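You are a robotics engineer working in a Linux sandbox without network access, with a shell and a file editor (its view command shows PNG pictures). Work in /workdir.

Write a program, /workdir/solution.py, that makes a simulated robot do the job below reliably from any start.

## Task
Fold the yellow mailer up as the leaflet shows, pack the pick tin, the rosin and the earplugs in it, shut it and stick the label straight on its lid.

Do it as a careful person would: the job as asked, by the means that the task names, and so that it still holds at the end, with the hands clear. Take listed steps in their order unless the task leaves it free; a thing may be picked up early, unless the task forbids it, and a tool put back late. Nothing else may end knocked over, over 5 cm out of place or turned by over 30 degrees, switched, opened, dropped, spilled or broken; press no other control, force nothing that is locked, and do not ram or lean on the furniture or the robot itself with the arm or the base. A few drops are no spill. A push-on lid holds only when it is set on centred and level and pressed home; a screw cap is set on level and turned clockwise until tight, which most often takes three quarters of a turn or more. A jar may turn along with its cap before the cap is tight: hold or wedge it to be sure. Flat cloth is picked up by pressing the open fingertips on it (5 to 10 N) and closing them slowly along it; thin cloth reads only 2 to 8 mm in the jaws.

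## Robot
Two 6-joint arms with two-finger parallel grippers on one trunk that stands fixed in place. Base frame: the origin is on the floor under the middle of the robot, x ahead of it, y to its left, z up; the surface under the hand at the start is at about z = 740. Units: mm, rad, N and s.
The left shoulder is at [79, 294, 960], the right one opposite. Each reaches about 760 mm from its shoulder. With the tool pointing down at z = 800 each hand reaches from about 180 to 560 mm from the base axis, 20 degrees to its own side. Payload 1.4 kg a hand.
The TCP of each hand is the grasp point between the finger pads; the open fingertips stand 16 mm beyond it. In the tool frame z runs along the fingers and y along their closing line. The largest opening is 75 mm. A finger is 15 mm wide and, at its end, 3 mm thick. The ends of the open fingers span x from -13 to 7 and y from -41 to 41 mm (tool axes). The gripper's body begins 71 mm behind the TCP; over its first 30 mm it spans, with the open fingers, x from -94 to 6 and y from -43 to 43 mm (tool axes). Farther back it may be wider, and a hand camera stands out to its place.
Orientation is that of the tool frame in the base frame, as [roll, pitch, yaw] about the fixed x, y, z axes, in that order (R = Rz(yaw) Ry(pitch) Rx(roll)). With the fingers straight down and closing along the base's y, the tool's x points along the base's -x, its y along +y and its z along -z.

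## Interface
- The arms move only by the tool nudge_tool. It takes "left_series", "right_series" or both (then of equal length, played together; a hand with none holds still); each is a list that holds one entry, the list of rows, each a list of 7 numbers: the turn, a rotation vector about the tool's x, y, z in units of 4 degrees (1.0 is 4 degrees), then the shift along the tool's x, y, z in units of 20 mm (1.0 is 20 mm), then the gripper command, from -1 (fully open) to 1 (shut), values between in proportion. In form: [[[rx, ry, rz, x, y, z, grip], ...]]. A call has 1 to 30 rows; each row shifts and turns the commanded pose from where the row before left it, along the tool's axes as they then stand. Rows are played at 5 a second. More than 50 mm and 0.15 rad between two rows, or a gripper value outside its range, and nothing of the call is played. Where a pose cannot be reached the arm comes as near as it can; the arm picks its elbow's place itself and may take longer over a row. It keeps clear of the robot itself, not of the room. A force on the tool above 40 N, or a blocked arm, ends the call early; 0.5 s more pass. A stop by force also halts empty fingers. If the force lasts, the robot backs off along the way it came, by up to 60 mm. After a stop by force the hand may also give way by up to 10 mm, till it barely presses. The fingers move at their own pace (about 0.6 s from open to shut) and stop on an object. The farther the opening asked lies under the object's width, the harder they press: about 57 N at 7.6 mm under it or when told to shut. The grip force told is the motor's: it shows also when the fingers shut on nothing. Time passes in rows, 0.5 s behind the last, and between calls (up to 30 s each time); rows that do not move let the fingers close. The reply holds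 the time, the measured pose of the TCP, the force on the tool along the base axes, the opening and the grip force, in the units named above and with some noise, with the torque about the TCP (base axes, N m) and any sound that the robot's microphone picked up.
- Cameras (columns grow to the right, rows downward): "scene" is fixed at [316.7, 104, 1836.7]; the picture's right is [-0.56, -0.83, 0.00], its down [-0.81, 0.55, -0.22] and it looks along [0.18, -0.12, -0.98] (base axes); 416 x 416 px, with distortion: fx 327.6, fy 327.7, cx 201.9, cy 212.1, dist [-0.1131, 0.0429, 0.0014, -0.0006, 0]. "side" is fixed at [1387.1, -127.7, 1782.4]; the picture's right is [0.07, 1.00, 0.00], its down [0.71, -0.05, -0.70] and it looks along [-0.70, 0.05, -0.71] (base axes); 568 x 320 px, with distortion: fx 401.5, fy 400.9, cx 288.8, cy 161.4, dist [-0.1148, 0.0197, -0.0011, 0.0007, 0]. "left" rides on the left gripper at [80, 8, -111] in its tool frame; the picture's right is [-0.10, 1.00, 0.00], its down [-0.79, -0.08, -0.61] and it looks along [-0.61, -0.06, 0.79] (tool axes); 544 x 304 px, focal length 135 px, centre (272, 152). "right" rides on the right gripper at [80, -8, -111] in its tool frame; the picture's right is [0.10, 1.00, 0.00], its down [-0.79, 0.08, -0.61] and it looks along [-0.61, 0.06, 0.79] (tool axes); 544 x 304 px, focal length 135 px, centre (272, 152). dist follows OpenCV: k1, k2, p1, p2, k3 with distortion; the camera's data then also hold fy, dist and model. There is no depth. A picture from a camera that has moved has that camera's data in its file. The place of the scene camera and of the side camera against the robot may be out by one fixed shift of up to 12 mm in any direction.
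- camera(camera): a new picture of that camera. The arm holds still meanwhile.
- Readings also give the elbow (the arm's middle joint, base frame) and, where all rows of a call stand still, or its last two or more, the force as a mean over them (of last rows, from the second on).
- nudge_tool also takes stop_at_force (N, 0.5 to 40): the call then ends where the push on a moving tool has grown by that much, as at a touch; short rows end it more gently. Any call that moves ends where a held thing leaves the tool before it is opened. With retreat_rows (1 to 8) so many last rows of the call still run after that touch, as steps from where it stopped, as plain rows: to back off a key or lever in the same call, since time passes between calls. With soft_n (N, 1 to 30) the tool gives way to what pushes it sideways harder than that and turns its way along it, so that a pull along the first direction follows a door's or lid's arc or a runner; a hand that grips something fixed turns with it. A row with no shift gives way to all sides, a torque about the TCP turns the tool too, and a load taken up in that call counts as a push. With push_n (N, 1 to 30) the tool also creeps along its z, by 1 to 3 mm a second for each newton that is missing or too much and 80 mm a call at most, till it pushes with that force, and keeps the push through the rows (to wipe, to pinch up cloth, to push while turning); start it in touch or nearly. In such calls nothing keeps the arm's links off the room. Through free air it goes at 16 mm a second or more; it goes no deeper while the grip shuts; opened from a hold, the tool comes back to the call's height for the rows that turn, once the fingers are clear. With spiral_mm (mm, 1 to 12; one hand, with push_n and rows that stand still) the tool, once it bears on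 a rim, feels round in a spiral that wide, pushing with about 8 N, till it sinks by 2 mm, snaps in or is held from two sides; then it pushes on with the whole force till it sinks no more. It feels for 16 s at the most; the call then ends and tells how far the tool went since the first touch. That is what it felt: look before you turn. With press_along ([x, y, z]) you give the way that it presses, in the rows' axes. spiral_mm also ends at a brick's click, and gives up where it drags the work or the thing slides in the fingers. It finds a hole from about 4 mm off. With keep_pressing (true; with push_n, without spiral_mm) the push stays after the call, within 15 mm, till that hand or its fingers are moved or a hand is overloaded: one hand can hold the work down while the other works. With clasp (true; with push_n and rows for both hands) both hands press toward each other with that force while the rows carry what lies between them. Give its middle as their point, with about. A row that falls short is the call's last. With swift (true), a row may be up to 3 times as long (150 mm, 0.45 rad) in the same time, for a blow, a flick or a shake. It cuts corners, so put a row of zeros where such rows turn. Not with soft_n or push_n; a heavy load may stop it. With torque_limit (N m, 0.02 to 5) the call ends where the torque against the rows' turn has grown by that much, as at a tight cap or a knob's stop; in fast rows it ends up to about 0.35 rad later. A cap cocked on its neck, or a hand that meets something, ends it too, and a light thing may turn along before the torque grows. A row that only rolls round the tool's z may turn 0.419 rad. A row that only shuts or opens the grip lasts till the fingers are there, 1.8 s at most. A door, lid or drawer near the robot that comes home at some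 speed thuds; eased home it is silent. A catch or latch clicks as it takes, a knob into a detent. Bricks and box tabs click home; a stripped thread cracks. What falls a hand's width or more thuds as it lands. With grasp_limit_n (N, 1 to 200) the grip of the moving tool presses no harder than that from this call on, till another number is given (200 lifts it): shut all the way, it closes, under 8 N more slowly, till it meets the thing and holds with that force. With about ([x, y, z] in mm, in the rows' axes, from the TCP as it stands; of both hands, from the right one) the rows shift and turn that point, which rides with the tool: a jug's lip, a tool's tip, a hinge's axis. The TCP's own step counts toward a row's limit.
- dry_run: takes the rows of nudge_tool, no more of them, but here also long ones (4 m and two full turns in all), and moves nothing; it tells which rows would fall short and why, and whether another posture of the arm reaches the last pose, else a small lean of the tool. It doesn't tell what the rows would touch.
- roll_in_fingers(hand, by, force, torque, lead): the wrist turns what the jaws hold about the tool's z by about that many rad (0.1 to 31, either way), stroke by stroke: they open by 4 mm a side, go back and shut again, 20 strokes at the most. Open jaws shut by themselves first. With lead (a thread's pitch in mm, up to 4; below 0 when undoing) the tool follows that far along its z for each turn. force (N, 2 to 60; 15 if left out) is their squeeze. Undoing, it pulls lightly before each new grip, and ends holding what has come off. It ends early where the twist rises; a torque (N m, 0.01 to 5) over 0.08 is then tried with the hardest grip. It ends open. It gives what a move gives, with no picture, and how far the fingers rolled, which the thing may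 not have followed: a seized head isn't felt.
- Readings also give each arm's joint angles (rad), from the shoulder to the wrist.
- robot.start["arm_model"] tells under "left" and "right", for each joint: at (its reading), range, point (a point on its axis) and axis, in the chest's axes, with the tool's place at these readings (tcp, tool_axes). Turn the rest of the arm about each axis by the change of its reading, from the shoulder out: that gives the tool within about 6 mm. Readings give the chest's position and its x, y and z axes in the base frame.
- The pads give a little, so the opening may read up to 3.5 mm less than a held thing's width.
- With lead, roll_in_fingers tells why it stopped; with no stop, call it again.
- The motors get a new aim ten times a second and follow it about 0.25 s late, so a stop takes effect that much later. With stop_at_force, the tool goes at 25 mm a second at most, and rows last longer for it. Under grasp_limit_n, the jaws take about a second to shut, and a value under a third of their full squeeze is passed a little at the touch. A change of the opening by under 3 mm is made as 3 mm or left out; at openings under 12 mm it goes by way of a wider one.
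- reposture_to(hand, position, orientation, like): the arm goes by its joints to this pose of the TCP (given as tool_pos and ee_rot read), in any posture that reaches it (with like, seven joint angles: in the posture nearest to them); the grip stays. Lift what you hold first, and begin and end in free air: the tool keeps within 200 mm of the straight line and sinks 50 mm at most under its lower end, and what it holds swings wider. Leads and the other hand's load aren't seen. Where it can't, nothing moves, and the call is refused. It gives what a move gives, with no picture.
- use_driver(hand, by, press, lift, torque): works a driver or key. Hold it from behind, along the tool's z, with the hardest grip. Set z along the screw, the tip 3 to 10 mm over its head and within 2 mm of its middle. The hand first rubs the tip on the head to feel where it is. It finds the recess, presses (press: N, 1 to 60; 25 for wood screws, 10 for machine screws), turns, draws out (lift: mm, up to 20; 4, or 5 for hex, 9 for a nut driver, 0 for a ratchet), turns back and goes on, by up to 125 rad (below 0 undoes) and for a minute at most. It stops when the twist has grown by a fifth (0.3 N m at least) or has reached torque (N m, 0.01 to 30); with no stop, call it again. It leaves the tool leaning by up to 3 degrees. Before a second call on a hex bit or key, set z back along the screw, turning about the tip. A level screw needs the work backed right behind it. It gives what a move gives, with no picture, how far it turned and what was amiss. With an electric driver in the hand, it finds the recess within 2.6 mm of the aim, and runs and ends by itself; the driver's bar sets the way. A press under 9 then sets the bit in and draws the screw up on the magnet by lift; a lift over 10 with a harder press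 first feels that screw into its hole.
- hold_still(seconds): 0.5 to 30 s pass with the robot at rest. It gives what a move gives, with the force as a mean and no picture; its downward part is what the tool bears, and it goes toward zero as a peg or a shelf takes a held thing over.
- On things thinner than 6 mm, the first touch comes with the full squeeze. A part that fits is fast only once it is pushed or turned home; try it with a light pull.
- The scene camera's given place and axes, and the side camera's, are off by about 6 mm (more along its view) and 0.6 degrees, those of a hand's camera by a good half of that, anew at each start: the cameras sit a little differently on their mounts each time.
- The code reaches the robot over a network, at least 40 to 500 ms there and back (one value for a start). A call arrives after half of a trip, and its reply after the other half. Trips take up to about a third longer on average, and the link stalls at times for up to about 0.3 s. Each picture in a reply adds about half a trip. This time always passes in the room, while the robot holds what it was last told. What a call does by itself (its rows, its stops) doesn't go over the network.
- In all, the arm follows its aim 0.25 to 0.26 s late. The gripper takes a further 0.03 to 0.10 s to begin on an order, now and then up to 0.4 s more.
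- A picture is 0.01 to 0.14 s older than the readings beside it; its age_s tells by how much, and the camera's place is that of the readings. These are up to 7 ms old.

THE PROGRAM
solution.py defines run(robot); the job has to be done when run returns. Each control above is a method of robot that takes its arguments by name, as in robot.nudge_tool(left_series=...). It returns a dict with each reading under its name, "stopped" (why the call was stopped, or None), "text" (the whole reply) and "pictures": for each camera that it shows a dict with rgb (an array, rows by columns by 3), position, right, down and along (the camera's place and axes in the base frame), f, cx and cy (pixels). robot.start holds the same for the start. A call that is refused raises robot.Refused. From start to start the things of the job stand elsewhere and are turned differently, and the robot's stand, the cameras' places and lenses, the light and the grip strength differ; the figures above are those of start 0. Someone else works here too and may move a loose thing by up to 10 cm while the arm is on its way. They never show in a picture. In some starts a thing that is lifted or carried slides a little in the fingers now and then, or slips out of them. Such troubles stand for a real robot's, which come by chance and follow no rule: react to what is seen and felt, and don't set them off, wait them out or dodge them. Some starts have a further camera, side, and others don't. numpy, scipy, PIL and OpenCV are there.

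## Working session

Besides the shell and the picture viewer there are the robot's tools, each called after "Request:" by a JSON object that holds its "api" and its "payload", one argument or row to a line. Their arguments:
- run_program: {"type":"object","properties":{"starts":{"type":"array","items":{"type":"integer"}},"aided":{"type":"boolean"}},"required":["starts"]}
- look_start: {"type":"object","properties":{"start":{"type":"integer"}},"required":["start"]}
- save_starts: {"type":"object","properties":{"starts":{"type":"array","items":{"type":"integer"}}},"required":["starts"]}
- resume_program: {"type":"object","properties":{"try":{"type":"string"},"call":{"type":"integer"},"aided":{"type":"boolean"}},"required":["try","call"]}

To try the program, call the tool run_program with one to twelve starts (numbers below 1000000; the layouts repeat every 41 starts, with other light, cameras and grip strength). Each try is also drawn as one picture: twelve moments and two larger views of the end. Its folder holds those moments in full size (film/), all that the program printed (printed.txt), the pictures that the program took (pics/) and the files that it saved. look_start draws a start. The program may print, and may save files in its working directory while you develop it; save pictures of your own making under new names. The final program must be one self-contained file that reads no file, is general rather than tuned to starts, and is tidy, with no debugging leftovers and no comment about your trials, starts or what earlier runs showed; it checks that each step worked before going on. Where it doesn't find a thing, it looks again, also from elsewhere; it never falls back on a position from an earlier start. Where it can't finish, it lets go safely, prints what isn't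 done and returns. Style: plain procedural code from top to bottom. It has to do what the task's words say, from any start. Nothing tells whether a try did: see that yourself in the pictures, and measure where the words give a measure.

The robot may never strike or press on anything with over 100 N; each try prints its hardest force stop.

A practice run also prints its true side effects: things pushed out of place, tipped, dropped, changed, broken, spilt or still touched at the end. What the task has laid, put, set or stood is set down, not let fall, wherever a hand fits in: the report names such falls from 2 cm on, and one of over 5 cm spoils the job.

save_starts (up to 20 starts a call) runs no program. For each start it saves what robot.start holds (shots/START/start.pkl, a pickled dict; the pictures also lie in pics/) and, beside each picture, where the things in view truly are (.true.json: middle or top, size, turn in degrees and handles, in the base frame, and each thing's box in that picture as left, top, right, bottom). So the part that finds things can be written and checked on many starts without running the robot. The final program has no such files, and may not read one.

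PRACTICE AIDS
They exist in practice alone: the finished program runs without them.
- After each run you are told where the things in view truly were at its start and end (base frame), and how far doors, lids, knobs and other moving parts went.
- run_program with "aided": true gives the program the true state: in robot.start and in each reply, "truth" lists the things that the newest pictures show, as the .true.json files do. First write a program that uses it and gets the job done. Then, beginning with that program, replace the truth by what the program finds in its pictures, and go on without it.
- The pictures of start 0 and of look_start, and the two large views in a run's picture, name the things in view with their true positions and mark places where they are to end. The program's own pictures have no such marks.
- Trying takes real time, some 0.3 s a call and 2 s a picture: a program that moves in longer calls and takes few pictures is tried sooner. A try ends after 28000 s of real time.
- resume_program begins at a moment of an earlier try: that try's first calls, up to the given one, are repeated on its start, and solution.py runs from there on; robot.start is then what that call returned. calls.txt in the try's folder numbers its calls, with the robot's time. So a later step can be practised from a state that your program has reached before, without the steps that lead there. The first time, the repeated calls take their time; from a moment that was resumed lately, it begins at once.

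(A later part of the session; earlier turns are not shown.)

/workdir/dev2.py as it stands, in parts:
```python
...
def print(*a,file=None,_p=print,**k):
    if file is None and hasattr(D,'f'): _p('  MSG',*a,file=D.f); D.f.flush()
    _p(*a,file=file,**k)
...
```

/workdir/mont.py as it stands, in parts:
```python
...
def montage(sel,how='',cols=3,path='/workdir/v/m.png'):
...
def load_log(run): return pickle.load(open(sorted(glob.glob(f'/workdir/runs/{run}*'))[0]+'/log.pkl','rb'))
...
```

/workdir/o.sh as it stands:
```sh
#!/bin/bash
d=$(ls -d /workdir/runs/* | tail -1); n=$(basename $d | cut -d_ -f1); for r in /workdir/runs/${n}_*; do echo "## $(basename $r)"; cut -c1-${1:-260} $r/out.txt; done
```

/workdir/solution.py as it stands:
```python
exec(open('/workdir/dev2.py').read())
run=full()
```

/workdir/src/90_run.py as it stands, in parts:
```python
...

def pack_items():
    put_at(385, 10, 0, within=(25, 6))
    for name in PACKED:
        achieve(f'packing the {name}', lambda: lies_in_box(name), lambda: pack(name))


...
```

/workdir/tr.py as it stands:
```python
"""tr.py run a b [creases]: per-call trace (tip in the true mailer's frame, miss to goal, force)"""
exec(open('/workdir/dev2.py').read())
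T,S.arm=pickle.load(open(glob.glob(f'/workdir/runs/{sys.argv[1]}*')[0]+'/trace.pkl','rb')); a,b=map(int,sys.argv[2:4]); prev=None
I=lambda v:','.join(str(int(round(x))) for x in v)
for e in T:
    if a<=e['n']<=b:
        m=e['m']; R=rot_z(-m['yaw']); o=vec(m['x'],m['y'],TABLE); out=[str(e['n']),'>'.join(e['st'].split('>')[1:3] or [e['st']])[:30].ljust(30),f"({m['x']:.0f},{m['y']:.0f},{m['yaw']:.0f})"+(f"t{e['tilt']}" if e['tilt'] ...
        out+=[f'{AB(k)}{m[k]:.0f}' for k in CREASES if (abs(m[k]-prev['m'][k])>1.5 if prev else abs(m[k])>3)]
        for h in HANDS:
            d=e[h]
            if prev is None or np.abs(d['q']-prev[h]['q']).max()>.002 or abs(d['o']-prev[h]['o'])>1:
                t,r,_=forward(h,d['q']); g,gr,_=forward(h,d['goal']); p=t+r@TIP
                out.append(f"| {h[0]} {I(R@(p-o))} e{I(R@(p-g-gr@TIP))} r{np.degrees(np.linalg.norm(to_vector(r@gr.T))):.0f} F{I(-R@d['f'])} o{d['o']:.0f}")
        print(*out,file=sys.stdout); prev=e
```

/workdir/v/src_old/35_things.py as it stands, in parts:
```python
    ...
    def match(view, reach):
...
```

```bash
cd /workdir && cat > o2.py <<'EOF'
"""o2.py run from-stage [starts]: compact log (only changes of the true state)"""
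import sys,glob,re
for d in sorted(glob.glob(f'/workdir/runs/{sys.argv[1]}_*')):
    s=d.split('start')[-1]
    if sys.argv[3:] and s not in sys.argv[3:]: continue
    L=open(d+'/out.txt').read().split('\n'); on=sys.argv[2]=='-'; prev={}; out=[]; last=None
    for l in L:
        if 'stage '+sys.argv[2] in l: on=True
        if l.startswith(('   T','   V')):
            a,_,b=l[5:].partition('|'); pose,*ks=a.split(); cur={re.match(r'[a-zA-Z]+',k)[0]:float(re.search(r'-?[\d.]+',k)[0]) for k in ks}
            l=pose+' '+' '.join(f'{k}{cur.get(k,0):.0f}' for k in {**prev,**cur} if abs(cur.get(k,0)-prev.get(k,0))>3); prev=cur
            l+=' ['+' '.join(x for x in b.split() if not x.startswith('LW+1'))+']'
        elif l.startswith('=='):
            if 'stage' in l: continue
            w=l.split(); name=' '.join(x for x in w[4:] if x not in('the','in','folding','wall','raising')); l='\n'*(name!=last)+f'@{w[1]} '+name*(name!=last); last=name
        elif 'saw ' in l and sys.argv[2] not in('-','pack_items'): continue
        else: l=re.sub(r'\(the readings.*|approached as far as the arm can: |the commanded pose is now the measured one','',l.strip()).replace('attempt:','a').replace("['heard: ",'').replace("']",'')[:210]
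        if l.startswith('MSG') and out and out[-1].startswith('!'): continue
        if on or l.startswith(('FAILED','end')): out.append(l)
    print('##',s,' '.join(out))
EOF
python o2.py 081 shut_box 26 3 0 2 7 10 18
```

```text
## 0 
@605 left wing (394,-6,3.3) LW96 [0.8] 
@625 right wing (392,-6,2.3) RW91 [0.8 RW-91] 
@646 bending tuck flap (407,-6,2.3) tuck46 [0.7 tuck+69] 
@665 shutting lid (407,-7,2.3) tuck52 lid57 [0.7 y+3] @680  (408,-6,2.3)  [0.7] @695  (408,-6,2.3)  [0.7 y+3] @710  (408,-6,2.3)  [0.7 y+3] FAILED GiveUp('shutting the lid') shut_box:44>achieve:78>achieve:93 end call 725 t 1406 real 2013 cpu 50 
## 10 
@689 left wing (400,-4,1.0) LW96 [0.7 y+4] 
@710 right wing (395,-3,-0.0) RW92 [0.7 y+4 RW-92] 
@731 bending tuck flap (395,-5,-2.0) tuck48 [0.5 0.6 0.5 y+6 back-57 tuck+58 LFE-6 LBE+17 RBE+19 RW+16 RR+6 RI-8] 
@760 shutting lid (251,-21,20.0) lid18 [0.3 0.7 front+16 LW-95 RW-67 RR-39 RI-26] @780  ! 791 a79>shut_lid:71  ["left hand out of reach, row 2 (row 2: the arm would meet the robot's body; short by 3.0 mm and 0.052 rad)"] (216,-51,-1.0) lid45 tuck0 [0.6 0.7 y+4 front+17 LBE-7 LR-25 LI-15 RBE-11 RO-10 RI-6] @804  ! 809 a79>shut_lid:66  ["left hand out of reach, row 8 (row 8: the arm would meet the robot's body; short by 9.0 mm and 0.017 rad)"] (215,-50,-1.0) lid60 [0.7 x+4 y+5 lid-11] @817  ! 820 a79>shut_lid:64  ["left hand out of reach, row 1 (row 1: the arm would meet the robot's body; short by 5.0 mm and 0.017 rad)"] (216,-50,-1.0) lid56 tuck9 [0.8 x+3 y+6 tuck-11] FAILED GiveUp('shutting the lid') shut_box:44>achieve:78>achieve:93 end call 828 t 1990 real 2938 cpu 182 
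## 18 
@626 left wing (390,15,-0.7) LW86 [0.8] 
@647 right wing (385,15,-0.7) RW92 [0.8 RW-92] 
@667 bending tuck flap (385,14,-1.7) tuck46 [0.7 tuck+70] 
@686 shutting lid (342,17,4.3) tuck40 lid57 [0.7] @701  ! 710 a79>shut_lid:71  ["left hand out of reach, row 7 (row 7: the arm would meet the robot's body; short by 23.0 mm and 0.087 rad)"] ! 712 a82>withdraw:74  ["left hand out of reach, row 1 (row 1: the arm would meet the robot's body; short by 5.0 mm and 0.0 rad)"] (342,17,4.3) lid87 [0.7 lid-32] rosin [2.0, 46.0, 11.0] yaw -1.0 tilt 0; earplugs [7.0, -15.0, 28.0] yaw -2.0 tilt 0; pick tin [2.0, -25.0, 11.0] yaw -1.0 tilt 0; label [22.0, -428.0, 75.0] yaw -17.0 tilt 0 ! 725 put_at:163>slide:121>together:34  ['left hand out of reach, row 1 (row 1: the arm would meet the other arm; short by 4.0 mm and 0.0 rad) FAILED Mishap('a pose was out of reach') label_box:48>put_at:163>slide:121>together:34>play:275 end call 725 t 1448 real 2056 cpu 51 
## 2 
@584 left wing (395,18,0.9) LW90 [0.8] 
@605 right wing (392,17,1.9) RW92 [0.7 RW-92] 
@626 bending tuck flap (391,14,1.9) tuck47 [0.6 0.5 0.6 tuck+25] 
@655 shutting lid (361,14,3.9) tuck40 lid54 [0.7] @670  (373,24,-2.1) lid63 tuck49 [0.7 lid-9] @685  (378,33,-6.1)  [0.7 lid-9] @700  (383,41,-9.1)  [0.7 lid-10] FAILED GiveUp('shutting the lid') shut_box:44>achieve:78>achieve:93 end call 715 t 1597 real 2273 cpu 99 
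## 26 
@801 left wing (390,11,1.9) LW88 [0.8] 
@820 right wing (386,10,1.9) RW92 [0.8] 
@841 bending tuck flap (385,8,0.9) tuck43 [0.7 tuck+60] 
@860 shutting lid (396,17,-3.1) tuck47 lid68 [0.7 x+3 lid-16] @875  (440,20,-11.1) lid26 tuck37 [0.8 y+3 lid+16] @890  (441,24,-13.1) lid67 tuck45 [0.8 x+3 lid-10] @905  (471,17,-14.1) lid61 [0.8 y+3] FAILED GiveUp('shutting the lid') shut_box:44>achieve:78>achieve:93 end call 920 t 1778 real 2729 cpu 66 
## 3 
@717 left wing (387,-15,4.0) LW92 [0.8] 
@738 right wing (384,-16,4.0) RW95 [0.7 RW-95] 
@759 bending tuck flap (384,-17,4.0) tuck47 [0.6 tuck+22] 
@777 shutting lid ! 786 a79>shut_lid:71 stopped in row 9 (left hand): the arm was blocked (hand on something outside); the command [] (341,-16,9.0) tuck40 lid85 [0.7 y+3 lid-31 tuck+6] rosin [10.0, 37.0, 11.0] yaw -1.0 tilt 0; earplugs [0.0, -19.0, 28.0] yaw -2.0 tilt 0; pick tin [3.0, -16.0, 11.0] yaw -1.0 tilt 0; label [49.0, -507.0, 75.0] yaw -21.0 tilt 0 (382,-51,21.0) lid55 [0.6 0.7 x-5 front+8 LW-91 RFE+13 RR-60 RI-26] (409,-74,21.0)  [0.7] (436,-98,21.0)  [0.7] (418,-108,18.0) lid75 [0.6 lid-18] rosin [14.0, 40.0, 11.0] yaw 0.0 tilt 0; earplugs [8.0, -16.0, 28.0] yaw 1.0 tilt 0; pick tin [8.0, -14.0, 11.0] yaw 2.0 tilt 0; label [12.0, -23.0, 108.0] yaw -1.0 tilt 34 end call 888 t 1779 real 2671 cpu 94 
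## 7 
@610 left wing (388,12,-0.1) LW87 [0.8 y+4] 
@631 right wing (387,11,0.9) RW90 [0.7 y+4 RW-90] 
@652 bending tuck flap (387,8,0.9) tuck47 [0.7 y+3] 
@671 shutting lid (351,8,2.9) tuck40 lid59 [0.6 x+3 y+4] @686  (353,11,1.9) lid63 tuck48 [0.7 x+3 y+5 lid-8] @701  (353,15,0.9)  [0.7 x+4 y+4 lid-8] @716  (361,25,-4.1)  [0.7 x+3 y+4 front+7 lid-7] FAILED GiveUp('shutting the lid') shut_box:44>achieve:78>achieve:93 end call 731 t 1682 real 2400 cpu 51 
```

```bash
cd /workdir && python o2.py 081 - 26 3 0 2 7 10 18 | awk '/^@[0-9]+ left wing/{skip=1} /^##/{skip=0} !skip' | sed 's/; label \[[^;]*tilt 0//; s/heard: //; s/a79>//g; s/\.0\b//g; s/tilt 0//g' | cut -c1-520
```

```text
## 0 cal [436.4, -43.6, 15.3] off [4.4, 1.4] -0.7 
@38 surveyed saw label [407, -424] yaw -7 err [-1.3, -4.3] 0.9 saw rosin [547, 292] yaw 55 err [-4.2, 3.8] -0.5 saw earplugs [424, 306] yaw 83 err [-6, 0.8] -0.1 saw pick tin [313, 264] yaw -69 err [-6.3, 0.1] 0.3 (436,-44,15.3)  [0.9] 
@101 back (398,-9,15.3)  [0.8] (391,-4,15.3)  [0.8] (391,-3,15.3) LBE46 [0.8] (379,-5,10.3) LBE11 back82 LW-14 [0.8] 
@177 front (394,-3,16.3)  [0.9] (393,-2,16.3) RFE44 [0.8] (399,-1,16.3) RFE0 front85 [0.8] 
@234 left back ear (394,-2,2.3)  [0.8] (394,-2,2.3) back66 LBE83 [0.8] 
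@262 right back ear (394,-2,2.3) RBE85 [0.8] 
@277 left front ear (395,-2,2.3) front78 LFE85 [0.8] 
@292 right front ear (395,-2,2.3) RFE90 [0.8] 
@307 straightening back (394,-6,1.3) back82 [0.7] 
@320 straightening front (394,-6,1.3) front85 [0.8] 
@333 left side (394,-5,1.3) LI52 [0.8] @360  (394,-5,2.3) LI38 LO45 [0.8] @380  ! 405 fold_side:402>latch:378  click, click (394,-8,4.3) back87 LFE90 LBE90 LO90 LI93 LR87 [0.8 LBE-6 LI-7] 
@418 right side (394,-8,4.3) RI53 [0.8] @444  (394,-7,4.3) RI40 RO45 [0.8] @466  ! 482 fold_side:402>latch:383  click, click (395,-7,4.3) RBE90 RO90 RI96 RR84 [0.8 RI-9] 
@493 packing pick tin saw pick tin [322, 359] yaw -68 err [-7.6, 2.5] -0.3 (395,-7,4.3)  [0.8] in box pick tin [7, -22.7, 11]  seen True 
@522 packing rosin saw rosin [538, 361] yaw 55 err [-4.8, 5.2] 0.1 MSG packing the rosin: the rosin is not in the fingers (395,-7,4.3)  [0.8] @548  saw rosin [499, 307] yaw 53 err [-3.1, 3.3] 0.6 (395,-7,3.3)  [0.8] in box rosin [5.5, 35.7, 11]  seen True 
@577 packing earplugs saw earplugs [442, 357] yaw 84 err [-5.3, 2.7] 0.9 (395,-7,3.3)  [0.8] in box earplugs [2.6, -20.2, 28]  seen True rosin [6, 36, 11] yaw 0 ; earplugs [3, -20, 28] yaw -1 ; pick tin [8, -27, 11] yaw 1  
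## 10 cal [300.7, -145.9, -23] off [-6.3, -3.9] -1 
@36 surveyed saw label [322, -437] yaw 33 err [-0.4, -5.3] 0.5 saw rosin [414, 278] yaw -68 err [-9.1, 8.1] -0.7 saw earplugs [316, 265] yaw -74 err [-12.2, 5.3] 0.3 saw pick tin [208, 283] yaw -74 err [-13.1, 4.8] 0.7 (301,-146,-23)  [0.8 x+3] 
@120 back (354,-30,3)  [0.7 x+3] (352,-4,10)  [0.8] (352,-4,10)  [0.7 x+3] MSG raising the back wall: the ear stayed flat (352,-4,10)  [0.7] @183  (353,-4,10) LBE50 [0.7 x+3] (378,-3,14) LBE17 back81 LW-10 RBE-10 [0.7 RBE+10] 
@225 front (397,-2,17) RBE0 [0.7 RBE-9] (397,-2,17) RFE39 [0.6 x+4] (409,-3,14) RFE0 front85 [0.7 y+4] 
@285 left back ear (398,-2,2)  [0.8 y+3] (398,-1,2) back64 LBE94 [0.6] 
@316 right back ear (398,-2,2) RBE85 [0.7 y+5 RBE+16] 
@331 left front ear (398,-2,2) front81 LFE84 [0.7] 
@346 right front ear (398,-2,2) RFE86 [0.6 y+6 RFE+12] 
@361 straightening back (399,-2,2) back80 [0.7 y+3] 
@374 left side (399,-2,2) LI59 [0.5 0.6 0.6 LI-6] @411  (397,-1,3) LI34 LO49 [0.6 0.6 0.6 x+3 y+3] @441  (403,-4,1) LFE90 LBE90 LO90 LI109 LR71 [0.6 x+3 y+3 LI-25] @490  ! 514 fold_side:402>latch:379  click, click (403,-5,1) front88 back87 LR88 LI92 [0.7 x+3 y+4] 
@526 right side (403,-5,1) RI57 [0.7 x+3 y+6] @552  (404,-5,1) RI40 RO46 [0.7 y+5 RO-6] @573  ! 589 fold_side:402>latch:383  click, click (404,-6,1) RFE90 RBE90 RO90 RI96 RR83 [0.7 x+3 y+5 RR-14 RI-14] 
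@600 packing pick tin saw pick tin [309, 365] yaw -46 err [-15.4, 9.1] 0.6 (404,-5,1)  [0.7 x+4 y+4] in box pick tin [1, -29.1, 11]  seen True 
@629 packing rosin saw rosin [540, 364] yaw -64 err [-8.1, 12.7] -0.1 (404,-5,1)  [0.7 y+6] in box rosin [-1.8, 34.1, 11]  seen True 
@660 packing earplugs saw earplugs [442, 363] yaw -74 err [-10.1, 11.2] 0 (404,-5,1)  [0.7 y+5] in box earplugs [8.3, -21.3, 28]  seen True rosin [-3, 35, 11] yaw -1 ; earplugs [8, -21, 28] yaw -2 ; pick tin [2, -30, 11] yaw -1  
## 18 cal [414.3, -32, -18.7] off [-4.7, -8] -1.7 
@38 surveyed saw label [392, -411] yaw -12 err [-4.3, -3.3] 0.9 saw rosin [554, 390] yaw 2 err [-0.6, 1.7] 1 saw earplugs [437, 289] yaw -72 err [-0.3, 1.4] 0.5 saw pick tin [317, 357] yaw -84 err [-5, 1.4] 0.1 (414,-32,-18.7)  [0.9] 
@77 back (401,-6,4.3)  [0.8] (390,-6,9.3)  [0.9] (391,-4,12.3)  [0.8] (391,-4,12.3) LBE44 [0.9] (378,-6,7.3) LBE11 back82 LW-14 [0.8] 
@163 front (389,-3,13.3)  [0.9] (389,-3,13.3) RFE46 [0.8] (398,-4,12.3) back76 RFE0 front84 [0.8] 
@219 left back ear (396,-3,2.3)  [0.8] (396,-3,2.3) back65 LBE84 [0.8] 
@250 right back ear (396,-3,3.3) RBE83 [0.8] 
@265 left front ear (400,-3,-0.7)  [0.8] (408,-7,-4.7) LFE8 [0.8] @296  (409,-7,-4.7) front76 LFE86 [0.8] 
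@311 right front ear (409,-7,-4.7) RFE89 [0.8] 
@326 straightening back (408,-7,-4.7) back83 [0.8] 
@339 straightening front (408,-7,-4.7) front84 [0.8] 
@352 left side (408,-7,-4.7) LI53 [0.8] @376  (408,-7,-4.7) LI38 LO46 [0.8] @397  ! 421 fold_side:402>latch:383 stopped in row 3 (right hand): the force on the tool passed its limit at 40 N (the reading [] ! 429 fold_side:402>latch:383  click, click (407,-14,-4.7) front88 back87 LFE90 LBE90 LO90 LI92 LR87 [0.8 front-7 LBE-6 LR-14 LI-7] 
@440 right side (407,-14,-4.7) RI53 [0.8] @466  (407,-13,-4.7) RI42 RO44 [0.8] @488  ! 505 fold_side:402>latch:383  click, click (407,-13,-4.7) RBE90 RO90 RI95 RR84 [0.8 RI-7] (392,14,0.3)  [0.8] 
@530 packing pick tin saw pick tin [317, 358] yaw -84 err [-5, 1.7] 0 (392,14,0.3)  [0.8] in box pick tin [-2.7, -20.9, 11]  seen True 
@569 packing rosin saw rosin [554, 391] yaw 2 err [-1, 2.7] 0.5 (391,15,-0.7)  [0.8] in box rosin [-1.2, 44, 11]  seen True 
@597 packing earplugs saw earplugs [429, 358] yaw -73 err [-1.3, 1.9] -0.3 (391,15,-0.7)  [0.8] in box earplugs [2.7, -15.1, 28]  seen True rosin [-1, 44, 11] yaw 0 ; earplugs [3, -15, 28] yaw -2 ; pick tin [-0, -25, 11] yaw 0  
## 2 cal [442.8, -18.2, -0.1] off [-4.2, -3.2] -0.1 
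@38 surveyed saw label [421, -367] yaw -7 err [0.6, 0.5] 0.3 saw rosin [584, 300] yaw 40 err [6.5, 2.3] 0.1 saw earplugs [486, 327] yaw -78 err [4.7, 2.6] -0.8 saw pick tin [378, 336] yaw 90 err [1.1, 0.6] -0.3 (443,-18,-0.1)  [0.9] 
@103 back (405,17,11.9)  [0.9] (393,22,15.9)  [0.9] (393,22,15.9) LBE46 [0.8 x+3] (387,16,14.9) LBE8 back82 LW-15 [0.8] 
@174 front (394,25,18.9)  [0.9] (393,25,18.9) RFE42 [0.8] (399,26,18.9) RFE0 front84 [0.8] 
@229 left back ear (390,27,2.9)  [0.7] (390,27,2.9) back66 LBE85 [0.7] 
@257 right back ear (389,27,2.9) RBE88 [0.7] 
@272 left front ear (396,22,-0.1) LFE9 [0.8] @287  (397,21,-0.1) front78 LFE88 [0.7] 
@302 right front ear (397,21,-0.1) RFE87 [0.7] 
@317 straightening back (396,21,-0.1) back83 [0.7] 
@330 straightening front (396,21,-0.1) front84 [0.8] 
@343 left side (396,21,-0.1) LI52 [0.8] @370  (396,22,-0.1) LI32 LO48 [0.7] @390  ! 414 fold_side:402>latch:378  click, click (398,18,0.9) front88 back87 LBE90 LO90 LI92 LR88 [0.8] 
@427 right side (398,18,0.9) RI55 [0.8] @454  (397,19,0.9) RI40 RO45 [0.8] @475  ! 490 fold_side:402>latch:383  click, click (397,19,0.9) RO90 RI97 RR82 [0.8 RR+8 RI-12] 
@501 packing pick tin saw pick tin [323, 382] yaw 83 err [-0.6, 3.1] -0.2 (397,19,0.9)  [0.8] in box pick tin [-10.4, -23.8, 11]  seen True 
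@529 packing rosin saw rosin [537, 389] yaw 41 err [3.5, 1.9] -0.2 (397,18,0.9)  [0.8] in box rosin [0.7, 41, 11]  seen True 
@557 packing earplugs saw earplugs [424, 385] yaw -77 err [2.4, 1.9] 0.3 (397,18,0.9)  [0.8] in box earplugs [2.7, -18, 28]  seen True rosin [1, 41, 11] yaw 1 ; earplugs [3, -18, 28] yaw 1 ; pick tin [-9, -23, 11] yaw 1  
## 26 cal [432.3, -25.4, -33.1] off [-11.7, -5.4] -0.1 
@38 surveyed saw label [447, -300] yaw -29 err [-1.7, 0.6] -0.5 saw rosin [558, 383] yaw -25 err [-0, 3.6] -0.5 saw earplugs [466, 281] yaw 87 err [2.1, 0.9] -1.2 saw pick tin [355, 294] yaw -77 err [-2.9, 3.6] -0.1 (432,-25,-33.1)  [0.9] 
@107 back ! 116 raise_wall:252>put_at:172>slide:121>together:34 stopped in row 4 (left hand): the force on the tool passed its limit at 40 N  (445,82,3.9)  [0.8 y+3] @125  (404,91,16.9)  [0.8 x+3] (393,95,20.9)  [0.8 x+3] (393,95,20.9) LBE45 [0.8] (372,93,13.9) LBE13 back82 LW-13 [0.8 x+3] 
@196 front (370,90,26.9)  [0.8] (370,89,26.9) back77 RFE37 [0.7 x+4] (360,91,33.9) RFE0 front85 [0.7] 
@254 left back ear (372,96,4.9)  [0.6 0.7] (373,96,0.9)  [0.7] (373,97,0.9) back69 LBE84 [0.7] 
@304 right back ear (373,96,0.9) RBE93 [0.8 y+3] 
@319 left front ear (406,98,-1.1)  [0.8] (416,93,-6.1) LFE11 [0.8] @347  (414,96,-3.1)  [0.8] (414,96,-3.1) front79 LFE91 [0.7 front+6] 
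@376 right front ear (414,96,-3.1) RFE88 [0.7] 
@391 straightening back (405,90,-1.1) back81 [0.6 0.7] 
@409 left side (405,91,-1.1) LI57 [0.7 LI-6] @436  (405,91,-1.1) LI34 LO49 [0.7] @457  (411,90,-3.1) LFE87 LI70 LR43 [0.7] @509  ! 528 fold_side:402>latch:383  click, click (406,91,-4.1) front88 back87 LBE90 LO90 LR85 LI94 [0.7 x+3] 
@539 right side (404,96,2.9)  [0.8 y+3] (404,96,2.9) RR6 RI44 [0.8 y+3 RR-6] @578  (404,96,2.9) RR0 RI39 RO41 [0.8 y+3 RI+10] @600  ! 627 fold_side:402>latch:383 stopped in row 8 (right hand): the arm was blocked; the commanded pose is now the measured [] ! 630 fold_side:402>latch:383 stopped in row 8 (right hand): the arm was blocked; the commanded pose is now the measured [] ! 633 fold_side:402>latch:383 stopped in row 7 (right hand): the force on the tool passed its limit at 40 N (the reading [] ! 636 fold_side:
@711 packing pick tin saw pick tin [325, 455] yaw -64 err [-4.7, 4.2] -0.6 (392,11,0.9)  [0.8] in box pick tin [-2.4, -22, 11]  seen True 
@740 packing rosin saw rosin [542, 454] yaw -24 err [-0.7, 3.7] -0.1 (392,11,0.9)  [0.8] in box rosin [0.7, 38, 11]  seen True 
@768 packing earplugs saw earplugs [431, 456] yaw 88 err [-1.9, 3.2] -0 (392,11,0.9)  [0.8] in box earplugs [-14.3, -17.8, 28]  seen True rosin [1, 38, 11] yaw 0 ; earplugs [-14, -18, 28] yaw 0 ; pick tin [-0, -26, 11] yaw 1  
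## 3 cal [471.4, -158.3, -21] off [7.4, 6.7] 1 
@34 surveyed saw label [468, -514] yaw -12 err [-0.5, -4.5] -0.5 saw rosin [591, 233] yaw 22 err [-2.6, 0.6] 0.3 saw earplugs [487, 159] yaw -80 err [-0.3, 1.6] -0.7 saw pick tin [380, 197] yaw -85 err [-4.4, 0.3] -0.2 (471,-158,-21)  [0.9] 
@118 back (478,-23,-14)  [0.9] (448,-3,-3)  [0.9] (413,-13,3)  [0.8] (413,-13,3) LBE44 [0.8] MSG raising the back wall: the left hand cannot reach [533. 144. 790.] (413,-13,3)  [0.8] @199  (396,-6,13)  [0.9] (391,-9,11) LBE9 back82 LW-16 [0.7] 
@233 front (401,-1,16)  [0.8] (401,-1,16) RFE43 [0.8] ! 276 raise_wall:263>pinch:238>travel:123  ["right hand out of reach, row 13 (row 13: the arm would meet the robot's body; short by 6 mm and 0.035 rad)"] (401,-1,16)  [0.8] @284  (390,3,26) back77 RFE0 front85 [0.7] 
@300 left back ear (392,-1,3)  [0.7] (392,-1,3) back70 LBE83 [0.6 0.7 x+3] 
@334 right back ear (392,-1,3) RBE88 [0.7] 
@349 left front ear (392,-1,3) front78 LFE87 [0.6 x-3] 
@364 right front ear (391,0,3) RFE88 [0.8] 
@379 straightening back (392,-1,3) back82 [0.7] 
@392 left side (392,-1,3) LI52 [0.6 0.7] @423  (393,-1,3) LI40 LO45 [0.6] @444  (393,-2,3) LBE90 LO90 LI106 LR73 [0.7 LBE-6 LR-11 LI-25] @493  ! 514 fold_side:402>latch:382  click, click (391,-5,4) front88 back87 LR83 LI96 [0.7 front-6 LI-10] 
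@526 right side (390,-5,4) RI54 [0.7] @552  (391,-5,4) RI42 RO44 [0.7] @574  ! 591 fold_side:402>latch:383  click, click (391,-4,4) RO90 RI92 RR88 [0.8] 
@602 packing pick tin saw pick tin [330, 360] yaw -70 err [-7.1, 1.7] 0.2 ! 616 pack:97>travel:123 stopped in row 19 (left hand): the held thing left the tool; the commanded pose is now the thud (391,-4,4)  [0.8] @627  saw pick tin [355, 207] yaw -10 err [-5.6, -0.2] -0.7 (388,-15,3)  [0.7] in box pick tin [0.5, -15, 11]  seen True 
@660 packing rosin saw rosin [537, 358] yaw 22 err [-4, 2.2] -0.6 (388,-15,3)  [0.7] in box rosin [7.3, 35.8, 19] tilt 23 seen True 
@688 packing earplugs saw earplugs [425, 356] yaw -79 err [-3.9, 2.4] 0.2 (388,-15,3)  [0.8] in box earplugs [-1.7, -20, 28]  seen True rosin [7, 36, 19] yaw 0 tilt 23; earplugs [-2, -20, 28] yaw -1 ; pick tin [1, -15, 11] yaw 0  
## 7 cal [439.6, -189.2, -19.1] off [-6.4, -0.2] -0.1 
@34 surveyed saw label [417, -527] yaw 6 err [0.9, -2.2] -0.8 saw rosin [545, 256] yaw -40 err [2.2, 2.7] -1.8 saw earplugs [431, 197] yaw 70 err [1.8, 3.2] -0.6 saw pick tin [293, 230] yaw 90 err [-1, 4.9] -1 (440,-189,-19.1)  [0.9 x+3] 
@101 back (438,-24,-0.1)  [0.8 y+3] (402,-6,10.9)  [0.8 x+3] (394,-2,13.9)  [0.8 x+3 y+3] (394,-2,13.9) LBE45 [0.7] (383,-8,12.9) LBE8 back83 LW-18 [0.6 x+3] 
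@189 front (397,-3,15.9)  [0.6] (397,-3,15.9) RFE41 [0.7 x+3] (402,-3,15.9) RFE0 front85 [0.8 y+4] 
@245 left back ear (395,-2,2.9)  [0.8 y+3] (395,-2,2.9) back68 LBE82 [0.8 x+3] 
@273 right back ear (395,-2,2.9) RBE86 [0.8 y+4] 
@288 left front ear (406,-3,-2.1) LFE8 [0.8] @303  (406,-3,-2.1) front78 LFE88 [0.6 x+3] 
@318 right front ear (406,-3,-2.1) RFE89 [0.8 x+3 y+4] 
@333 straightening back (406,-3,-2.1) back83 [0.6] 
@346 left side (406,-3,-2.1) LI51 [0.6 x+3] @372  (406,-3,-2.1) LI31 LO48 [0.6 x+3] @393  ! 426 fold_side:402>latch:382  click, click (406,-3,-2.1) front88 back87 LBE90 LO90 LI94 LR86 [0.7 x+4 front-10 LBE-7] 
@438 right side (406,-3,-2.1) RI56 [0.8 x+3 y+5] @464  (407,-3,-1.1) RI38 RO47 [0.8 x+3 y+4] @486  ! 501 fold_side:402>latch:383  click, click (407,-3,-1.1) RBE90 RO90 RI86 RR94 [0.7 x+3 y+3] (389,12,-0.1)  [0.7 y+4] 
@526 packing pick tin saw pick tin [325, 360] yaw -78 err [-2, 6.3] -0.6 (389,12,-0.1)  [0.7 y+4] in box pick tin [4, -23, 11]  seen True 
@555 packing rosin saw rosin [538, 357] yaw -39 err [1.7, 4.5] -0.7 (389,12,-0.1)  [0.7 y+4] in box rosin [1, 39, 11]  seen True 
@582 packing earplugs saw earplugs [427, 360] yaw 71 err [1.8, 5.4] -0.4 (389,12,-0.1)  [0.7 y+3] in box earplugs [-9, -17, 28]  seen True rosin [1, 39, 11] yaw 1 ; earplugs [-9, -17, 28] yaw 0 ; pick tin [4, -23, 11] yaw 0  
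```

```bash
cd /workdir && python tr.py 081_start0 666 680; python tr.py 081_start7 672 686; python tr.py 081_start18 687 712
```

```text
666 shut_lid:62>travel:123         (407,-6,2) front89 back90 tuck46 LFE90 LBE90 LW96 LO90 LR86 LI93 RFE90 RBE90 RW91 RO90 RR84 RI96 | l 81,1,251 e1,0,11 r2 F6,-2,1 o70 | r -27,-216,160 e-4,-2,0 r0 F-3,-1,0 o75
667 shut_lid:63                    (407,-6,2) | l 66,1,233 e1,-1,11 r2 F-3,1,0 o70
668 shut_lid:64                    (406,-6,2) lid20 tuck53 | l 54,-4,187 e10,-6,18 r3 F1,-1,-6 o70 | r -27,-215,160 e-4,-1,0 r0 F-1,0,0 o75
669 shut_lid:65                    (407,-7,2) | l 37,-5,187 e11,-7,18 r4 F-3,2,-4 o36 | r -28,-214,159 e-4,-1,-1 r0 F-1,0,0 o75
670 shut_lid:66                    (407,-7,2) lid86 tuck50 | l -33,2,96 e-3,0,1 r1 F0,0,-4 o36
672 shut_lid:68                    (407,-7,2) lid75 tuck53 | l -58,6,88 e-5,4,-2 r2 F1,-1,-1 o74 | r -28,-214,160 e-4,-1,0 r0 F-1,0,0 o75
674 shut_lid:71                    (407,-7,2) lid87 tuck44 | l -59,4,70 e-3,2,0 r1 F-1,0,-11 o74
675 shut_lid:73                    (407,-7,2) lid57 tuck52 | l -11,-1,150 e4,-4,11 r2 F1,0,1 o74 | r -28,-214,160 e-4,-1,0 r0 F-1,0,0 o75
676 attempt:79><lambda             (407,-7,2) | l 14,211,167 e6,-4,7 r2 F0,0,2 o74 | r -29,-215,160 e-5,-2,0 r0 F-2,-1,0 o75
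677 attempt:79><lambda             (407,-7,2) | r -9,-215,160 e0,-1,0 r0 F2,0,0 o75
672 shut_lid:62>travel:123         (387,8,1) front89 back90 tuck47 LFE90 LBE90 LW87 LO90 LR84 LI96 RFE90 RBE90 RW89 RO90 RR94 RI86 | l 82,3,233 e3,1,-7 r1 F4,-1,1 o70 | r -3,-211,159 e0,1,-1 r1 F-2,-1,0 o75
673 shut_lid:63                    (387,8,1) | l 67,2,220 e4,1,-2 r1 F-3,1,-1 o70
674 shut_lid:64                    (386,8,1) lid30 tuck49 | l 50,3,162 e6,2,-6 r1 F-1,0,-3 o70
675 shut_lid:65                    (364,9,3) lid19 | l 54,5,155 e5,6,-14 r3 F-4,1,-1 o36
676 shut_lid:66                    (353,9,3) lid86 tuck46 LW89 | l 5,2,94 e1,2,-1 r1 F1,-3,-7 o36 | r 23,-214,159 e0,1,-1 r1 F-1,0,0 o75
678 shut_lid:68                    (351,8,3) tuck44 | l -11,-3,97 e6,-5,6 r1 F1,0,-5 o74
680 shut_lid:71                    (351,8,3) tuck35 | l -14,-9,87 e6,-11,16 r4 F-1,-2,-20 o74
681 shut_lid:73                    (351,8,3) lid59 tuck40 | l 21,-1,137 e1,-1,-2 r1 F0,0,0 o74
682 attempt:79><lambda             (351,8,3) | l 49,214,159 e2,2,-1 r1 F1,0,1 o74
683 attempt:79><lambda             (351,8,3) | r 24,-216,158 e-1,0,-2 r1 F-2,-2,0 o75
687 shut_lid:62>travel:123         (385,14,-2) front89 back90 tuck46 LFE90 LBE90 LW86 LO90 LR84 LI95 RFE90 RBE90 RW92 RO90 RR84 RI95 | l 78,3,233 e-3,1,-7 r2 F3,-2,2 o70 | r 4,-215,158 e-2,-1,-2 r1 F-2,0,0 o75
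688 shut_lid:63                    (385,14,-2) tuck48 | l 62,2,219 e-2,0,-3 r1 F-2,-1,-1 o70
689 shut_lid:64                    (362,15,-1) lid19 | l 68,6,158 e2,5,-11 r2 F-1,0,-2 o70
690 shut_lid:65                    (351,17,2) lid16 | l 56,5,152 e-4,10,-16 r4 F-3,0,-1 o36
691 shut_lid:66                    (342,17,4) lid83 LW89 | l 13,0,96 e1,2,1 r1 F-1,1,-4 o36
693 shut_lid:68                    (342,17,4) lid86 tuck44 | l -9,-3,96 e1,-4,6 r1 F1,-1,-6 o74 | r 23,-220,158 e-3,0,-2 r1 F-1,0,0 o75
695 shut_lid:71                    (342,17,4) tuck34 | l -16,-5,84 e-2,-6,13 r4 F-1,-1,-20 o74
696 shut_lid:73                    (342,17,4) lid57 tuck40 | l 25,0,135 e-3,3,-3 r1 F0,-1,1 o74
697 attempt:79><lambda             (342,17,4) | l 56,210,160 e-3,3,0 r1 F1,1,1 o74 | r 23,-220,159 e-3,0,-1 r1 F-1,0,0 o75
698 attempt:79><lambda             (342,17,4) | r 24,-221,158 e-3,0,-2 r1 F-1,0,0 o75
702 shut_lid:62>travel:123         (342,17,4) lid55 | l -54,5,153 e-5,3,-6 r2 F-1,0,-1 o70
703 shut_lid:63                    (342,17,4) lid57 tuck45 | l -50,6,132 e-4,4,-4 r2 F-1,0,-1 o70
704 shut_lid:64                    (342,17,4) | l 35,13,151 e-6,11,-17 r5 F3,0,1 o70
705 shut_lid:65                    (342,17,4) | l 15,13,151 e-9,12,-17 r5 F-3,1,0 o36
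706 shut_lid:66                    (342,17,4) lid87 | l -35,5,94 e-3,4,-1 r1 F0,-1,-6 o36
708 shut_lid:68                    (342,17,4) lid82 tuck47 | l -64,13,81 e-10,11,-9 r4 F1,0,-1 o74
710 shut_lid:71                    (342,17,4) lid87 tuck43 | l -60,2,71 e-2,0,0 r1 F0,1,-10 o74
711 withdraw:72                    (342,17,4)
712 withdraw:74                    (342,17,4) | l -63,9,71 e5,-27,-39 r1 F0,1,-8 o74 | r 24,-221,159 e-3,0,-1 r0 F-1,-1,1 o75
```

```bash
cd /workdir && cat runs/071_start12/out.txt | cut -c1-200 | tail -40; sed -n 1,80p runs/071_start12/solution.py; python - <<'EOF'
exec(open('/workdir/mont.py').read().split("if sys.argv[0]")[0])
sel=[]
for r,ns in (('081_start0',(671,673,678)),('081_start7',(677,679,685))):
    sel+=[e for e in load_log(r) if e['n'] in ns]
montage(sel)
EOF
```

```text
46.5
at [66.7, 0.6, 221.6] [440.8, -9.8, 961.6] F [2.6, -1.0, 1.3] o 70.0 1.4 48.3 92.8 85.1 89.9 89.5?
       ([367.0, 1.0, 741.0], -6.0, 0)
80.0 [48.6, 4.7, 195.0] [423.4, -3.5, 935.0] F [3.2, -0.9, 3.3] o 70.0 13.2 64.9 92.8 85.1 91.0 89.5
       ([367.0, 2.0, 741.0], -6.0, 0)
120.0 [31.8, 1.0, 163.8] [406.2, -5.2, 903.8] F [-0.5, -0.0, 3.7] o 70.1 7.9 110.7 92.8 85.1 91.0 89.5
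       ([367.0, 2.0, 741.0], -6.0, 0)
V [24.5, 4.8, 160.0] [399.4, -0.5, 900.0] F [3.0, -0.9, 2.0] o 36.2 9.3 128.3 92.8 85.1 91.0 89.5
       ([363.0, 7.0, 741.0], -6.0, 0)
== mark V call 466 t 982 real 266
  ! 467 stopped in row 6 (left hand): the held thing left the tool; the commanded pose is now the measured one []
40.0 [-7.2, 3.5, 146.4] [367.8, 2.1, 886.4] F [2.1, 0.7, 5.5] o 36.3 25.9 128.7 92.8 86.3 91.0 89.5
       ([357.0, 7.0, 741.0], -6.0, 0)
64.0 [-31.6, 0.6, 100.4] [343.2, 2.2, 840.4] F [0.2, -0.4, 4.6] o 36.5 63.5 128.9 92.8 88.8 91.0 89.5
       ([360.0, 4.0, 741.0], -6.0, 0)
== mark in call 471 t 989 real 279
open [-46.8, 4.7, 104.9] [328.7, 8.0, 844.9] F [0.4, -0.5, 0.2] o 74.5 55.2 107.0 92.8 88.6 91.0 89.1
       ([353.0, 8.0, 741.0], -5.0, 0)
down [-64.3, 7.2, 68.2] [311.6, 12.7, 808.2] F [-0.1, 0.2, 3.8] o 74.5 91.3 88.4 92.8 89.2 91.0 89.3
       ([351.0, 9.0, 741.0], -5.0, 0)
press [-65.1, 10.1, 64.9] [311.1, 15.7, 804.9] F [-1.3, 1.3, 14.4] o 74.6 91.3 88.4 92.8 89.2 91.0 89.3
       ([351.0, 9.0, 741.0], -5.0, 0)
off [-16.8, 3.3, 139.1] [358.2, 3.0, 879.1] F [-1.0, -1.0, -1.6] o 74.4 91.3 88.4 92.8 89.2 91.0 89.3
       ([351.0, 9.0, 741.0], -5.0, 0)
off [-16.0, 3.8, 139.4] [359.1, 3.4, 879.4] F [-0.3, -0.4, -1.2] o 74.4 91.3 88.4 92.8 89.2 91.0 89.3
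       ([351.0, 9.0, 741.0], -5.0, 0)
== mark shut call 482 t 1014 real 311
end call 482 real 311
exec(open('/workdir/devlib.py').read())
def exp():
    snap('side'); truth_state(); h='left'; t0=S.mailer['tuck']; P(t0)
    travel(h,astride_lid(h,0,t0,0,70,0,out=25),70); move(h,astride_lid(h,0,t0,0,70,0),step=6,rest=1); tell(h,'at',LK)
    for A in (np.linspace(t0,80,6),np.linspace(86,120,6)):
        move(h,*[astride_lid(h,(a-t0)*.14,a,0,70) for a in A],step=10,rest=2); tell(h,A[-1],LK)
    move(h,*[astride_lid(h,10,120,0,j) for j in (60,50,42,36)],rest=2); tell(h,'V',LK); mark('V')
    for A in (np.linspace(14,40,7),np.linspace(44,64,6)):
        move(h,*[astride_lid(h,a,120,(a-10)*.55,36) for a in A],step=10,rest=2); tell(h,A[-1],LK)
    mark('in')
    move(h,*[far_on_lid(h,64,30-(j-36)*.3,j,2) for j in (36,46,56,66,74)],step=10,rest=2); tell(h,'open',LK)
    move(h,*[far_on_lid(h,a,15,74,3) for a in np.arange(68,91,4)],step=10,rest=2); tell(h,'down',LK)
    move(h,far_on_lid(h,90,15,74,12),step=10,rest=2); tell(h,'press',LK)
    move(h,far_on_lid(h,90,15,74,0),far_on_lid(h,30,15,74,0),step=15); tell(h,'off',LK); wait(10); tell(h,'off',LK)
    truth_state(); travel(h,home(h)); mark('shut')
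run=experiment(exp,('070','bent'))
```

View /workdir/v/m.png

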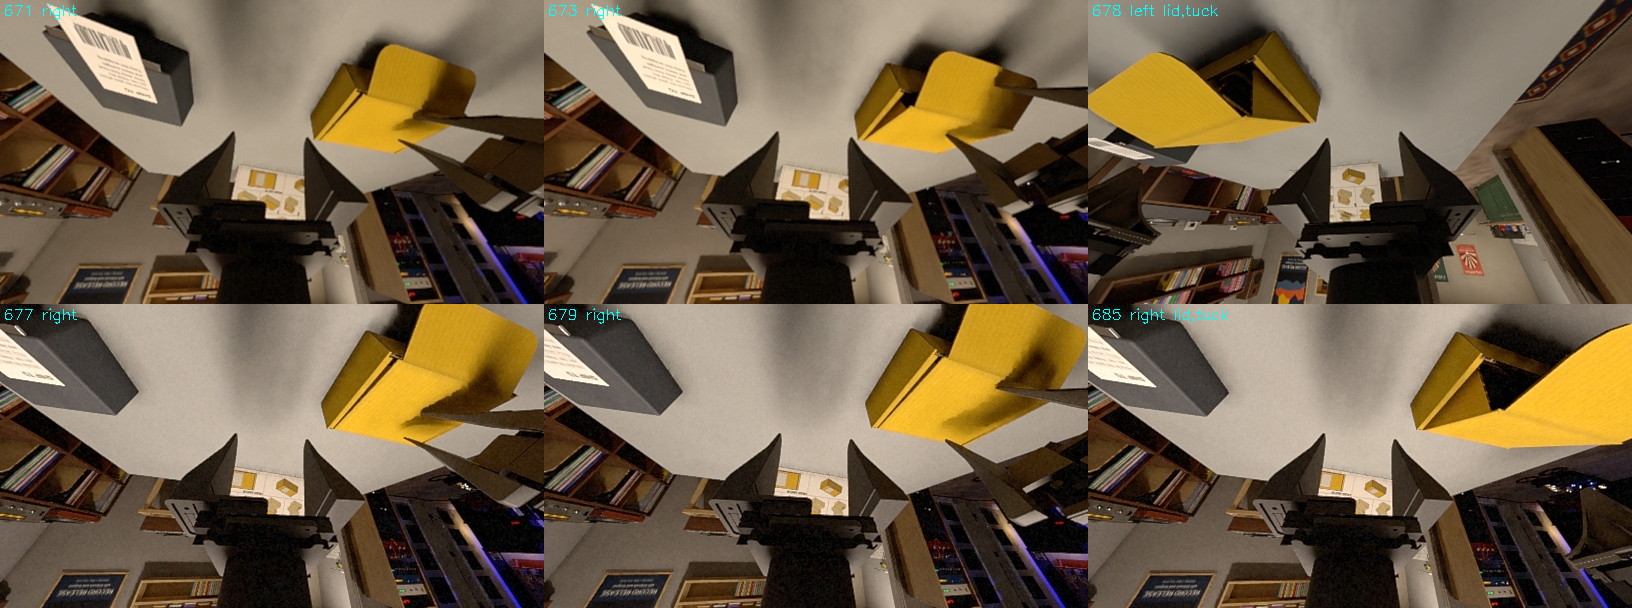

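```bash
cd /workdir; python - <<'EOF'
exec(open('/workdir/mont.py').read().split("if sys.argv[0]")[0])
sel=[]
for r,ns in (('081_start0',(644,645,646)),('081_start18',(684,685,686)),('081_start10',(729,730,731)),('081_start3',(886,887,888))):
    sel+=[e for e in load_log(r) if e['n'] in ns]
montage(sel)
EOF
```

```text
(no output)
```

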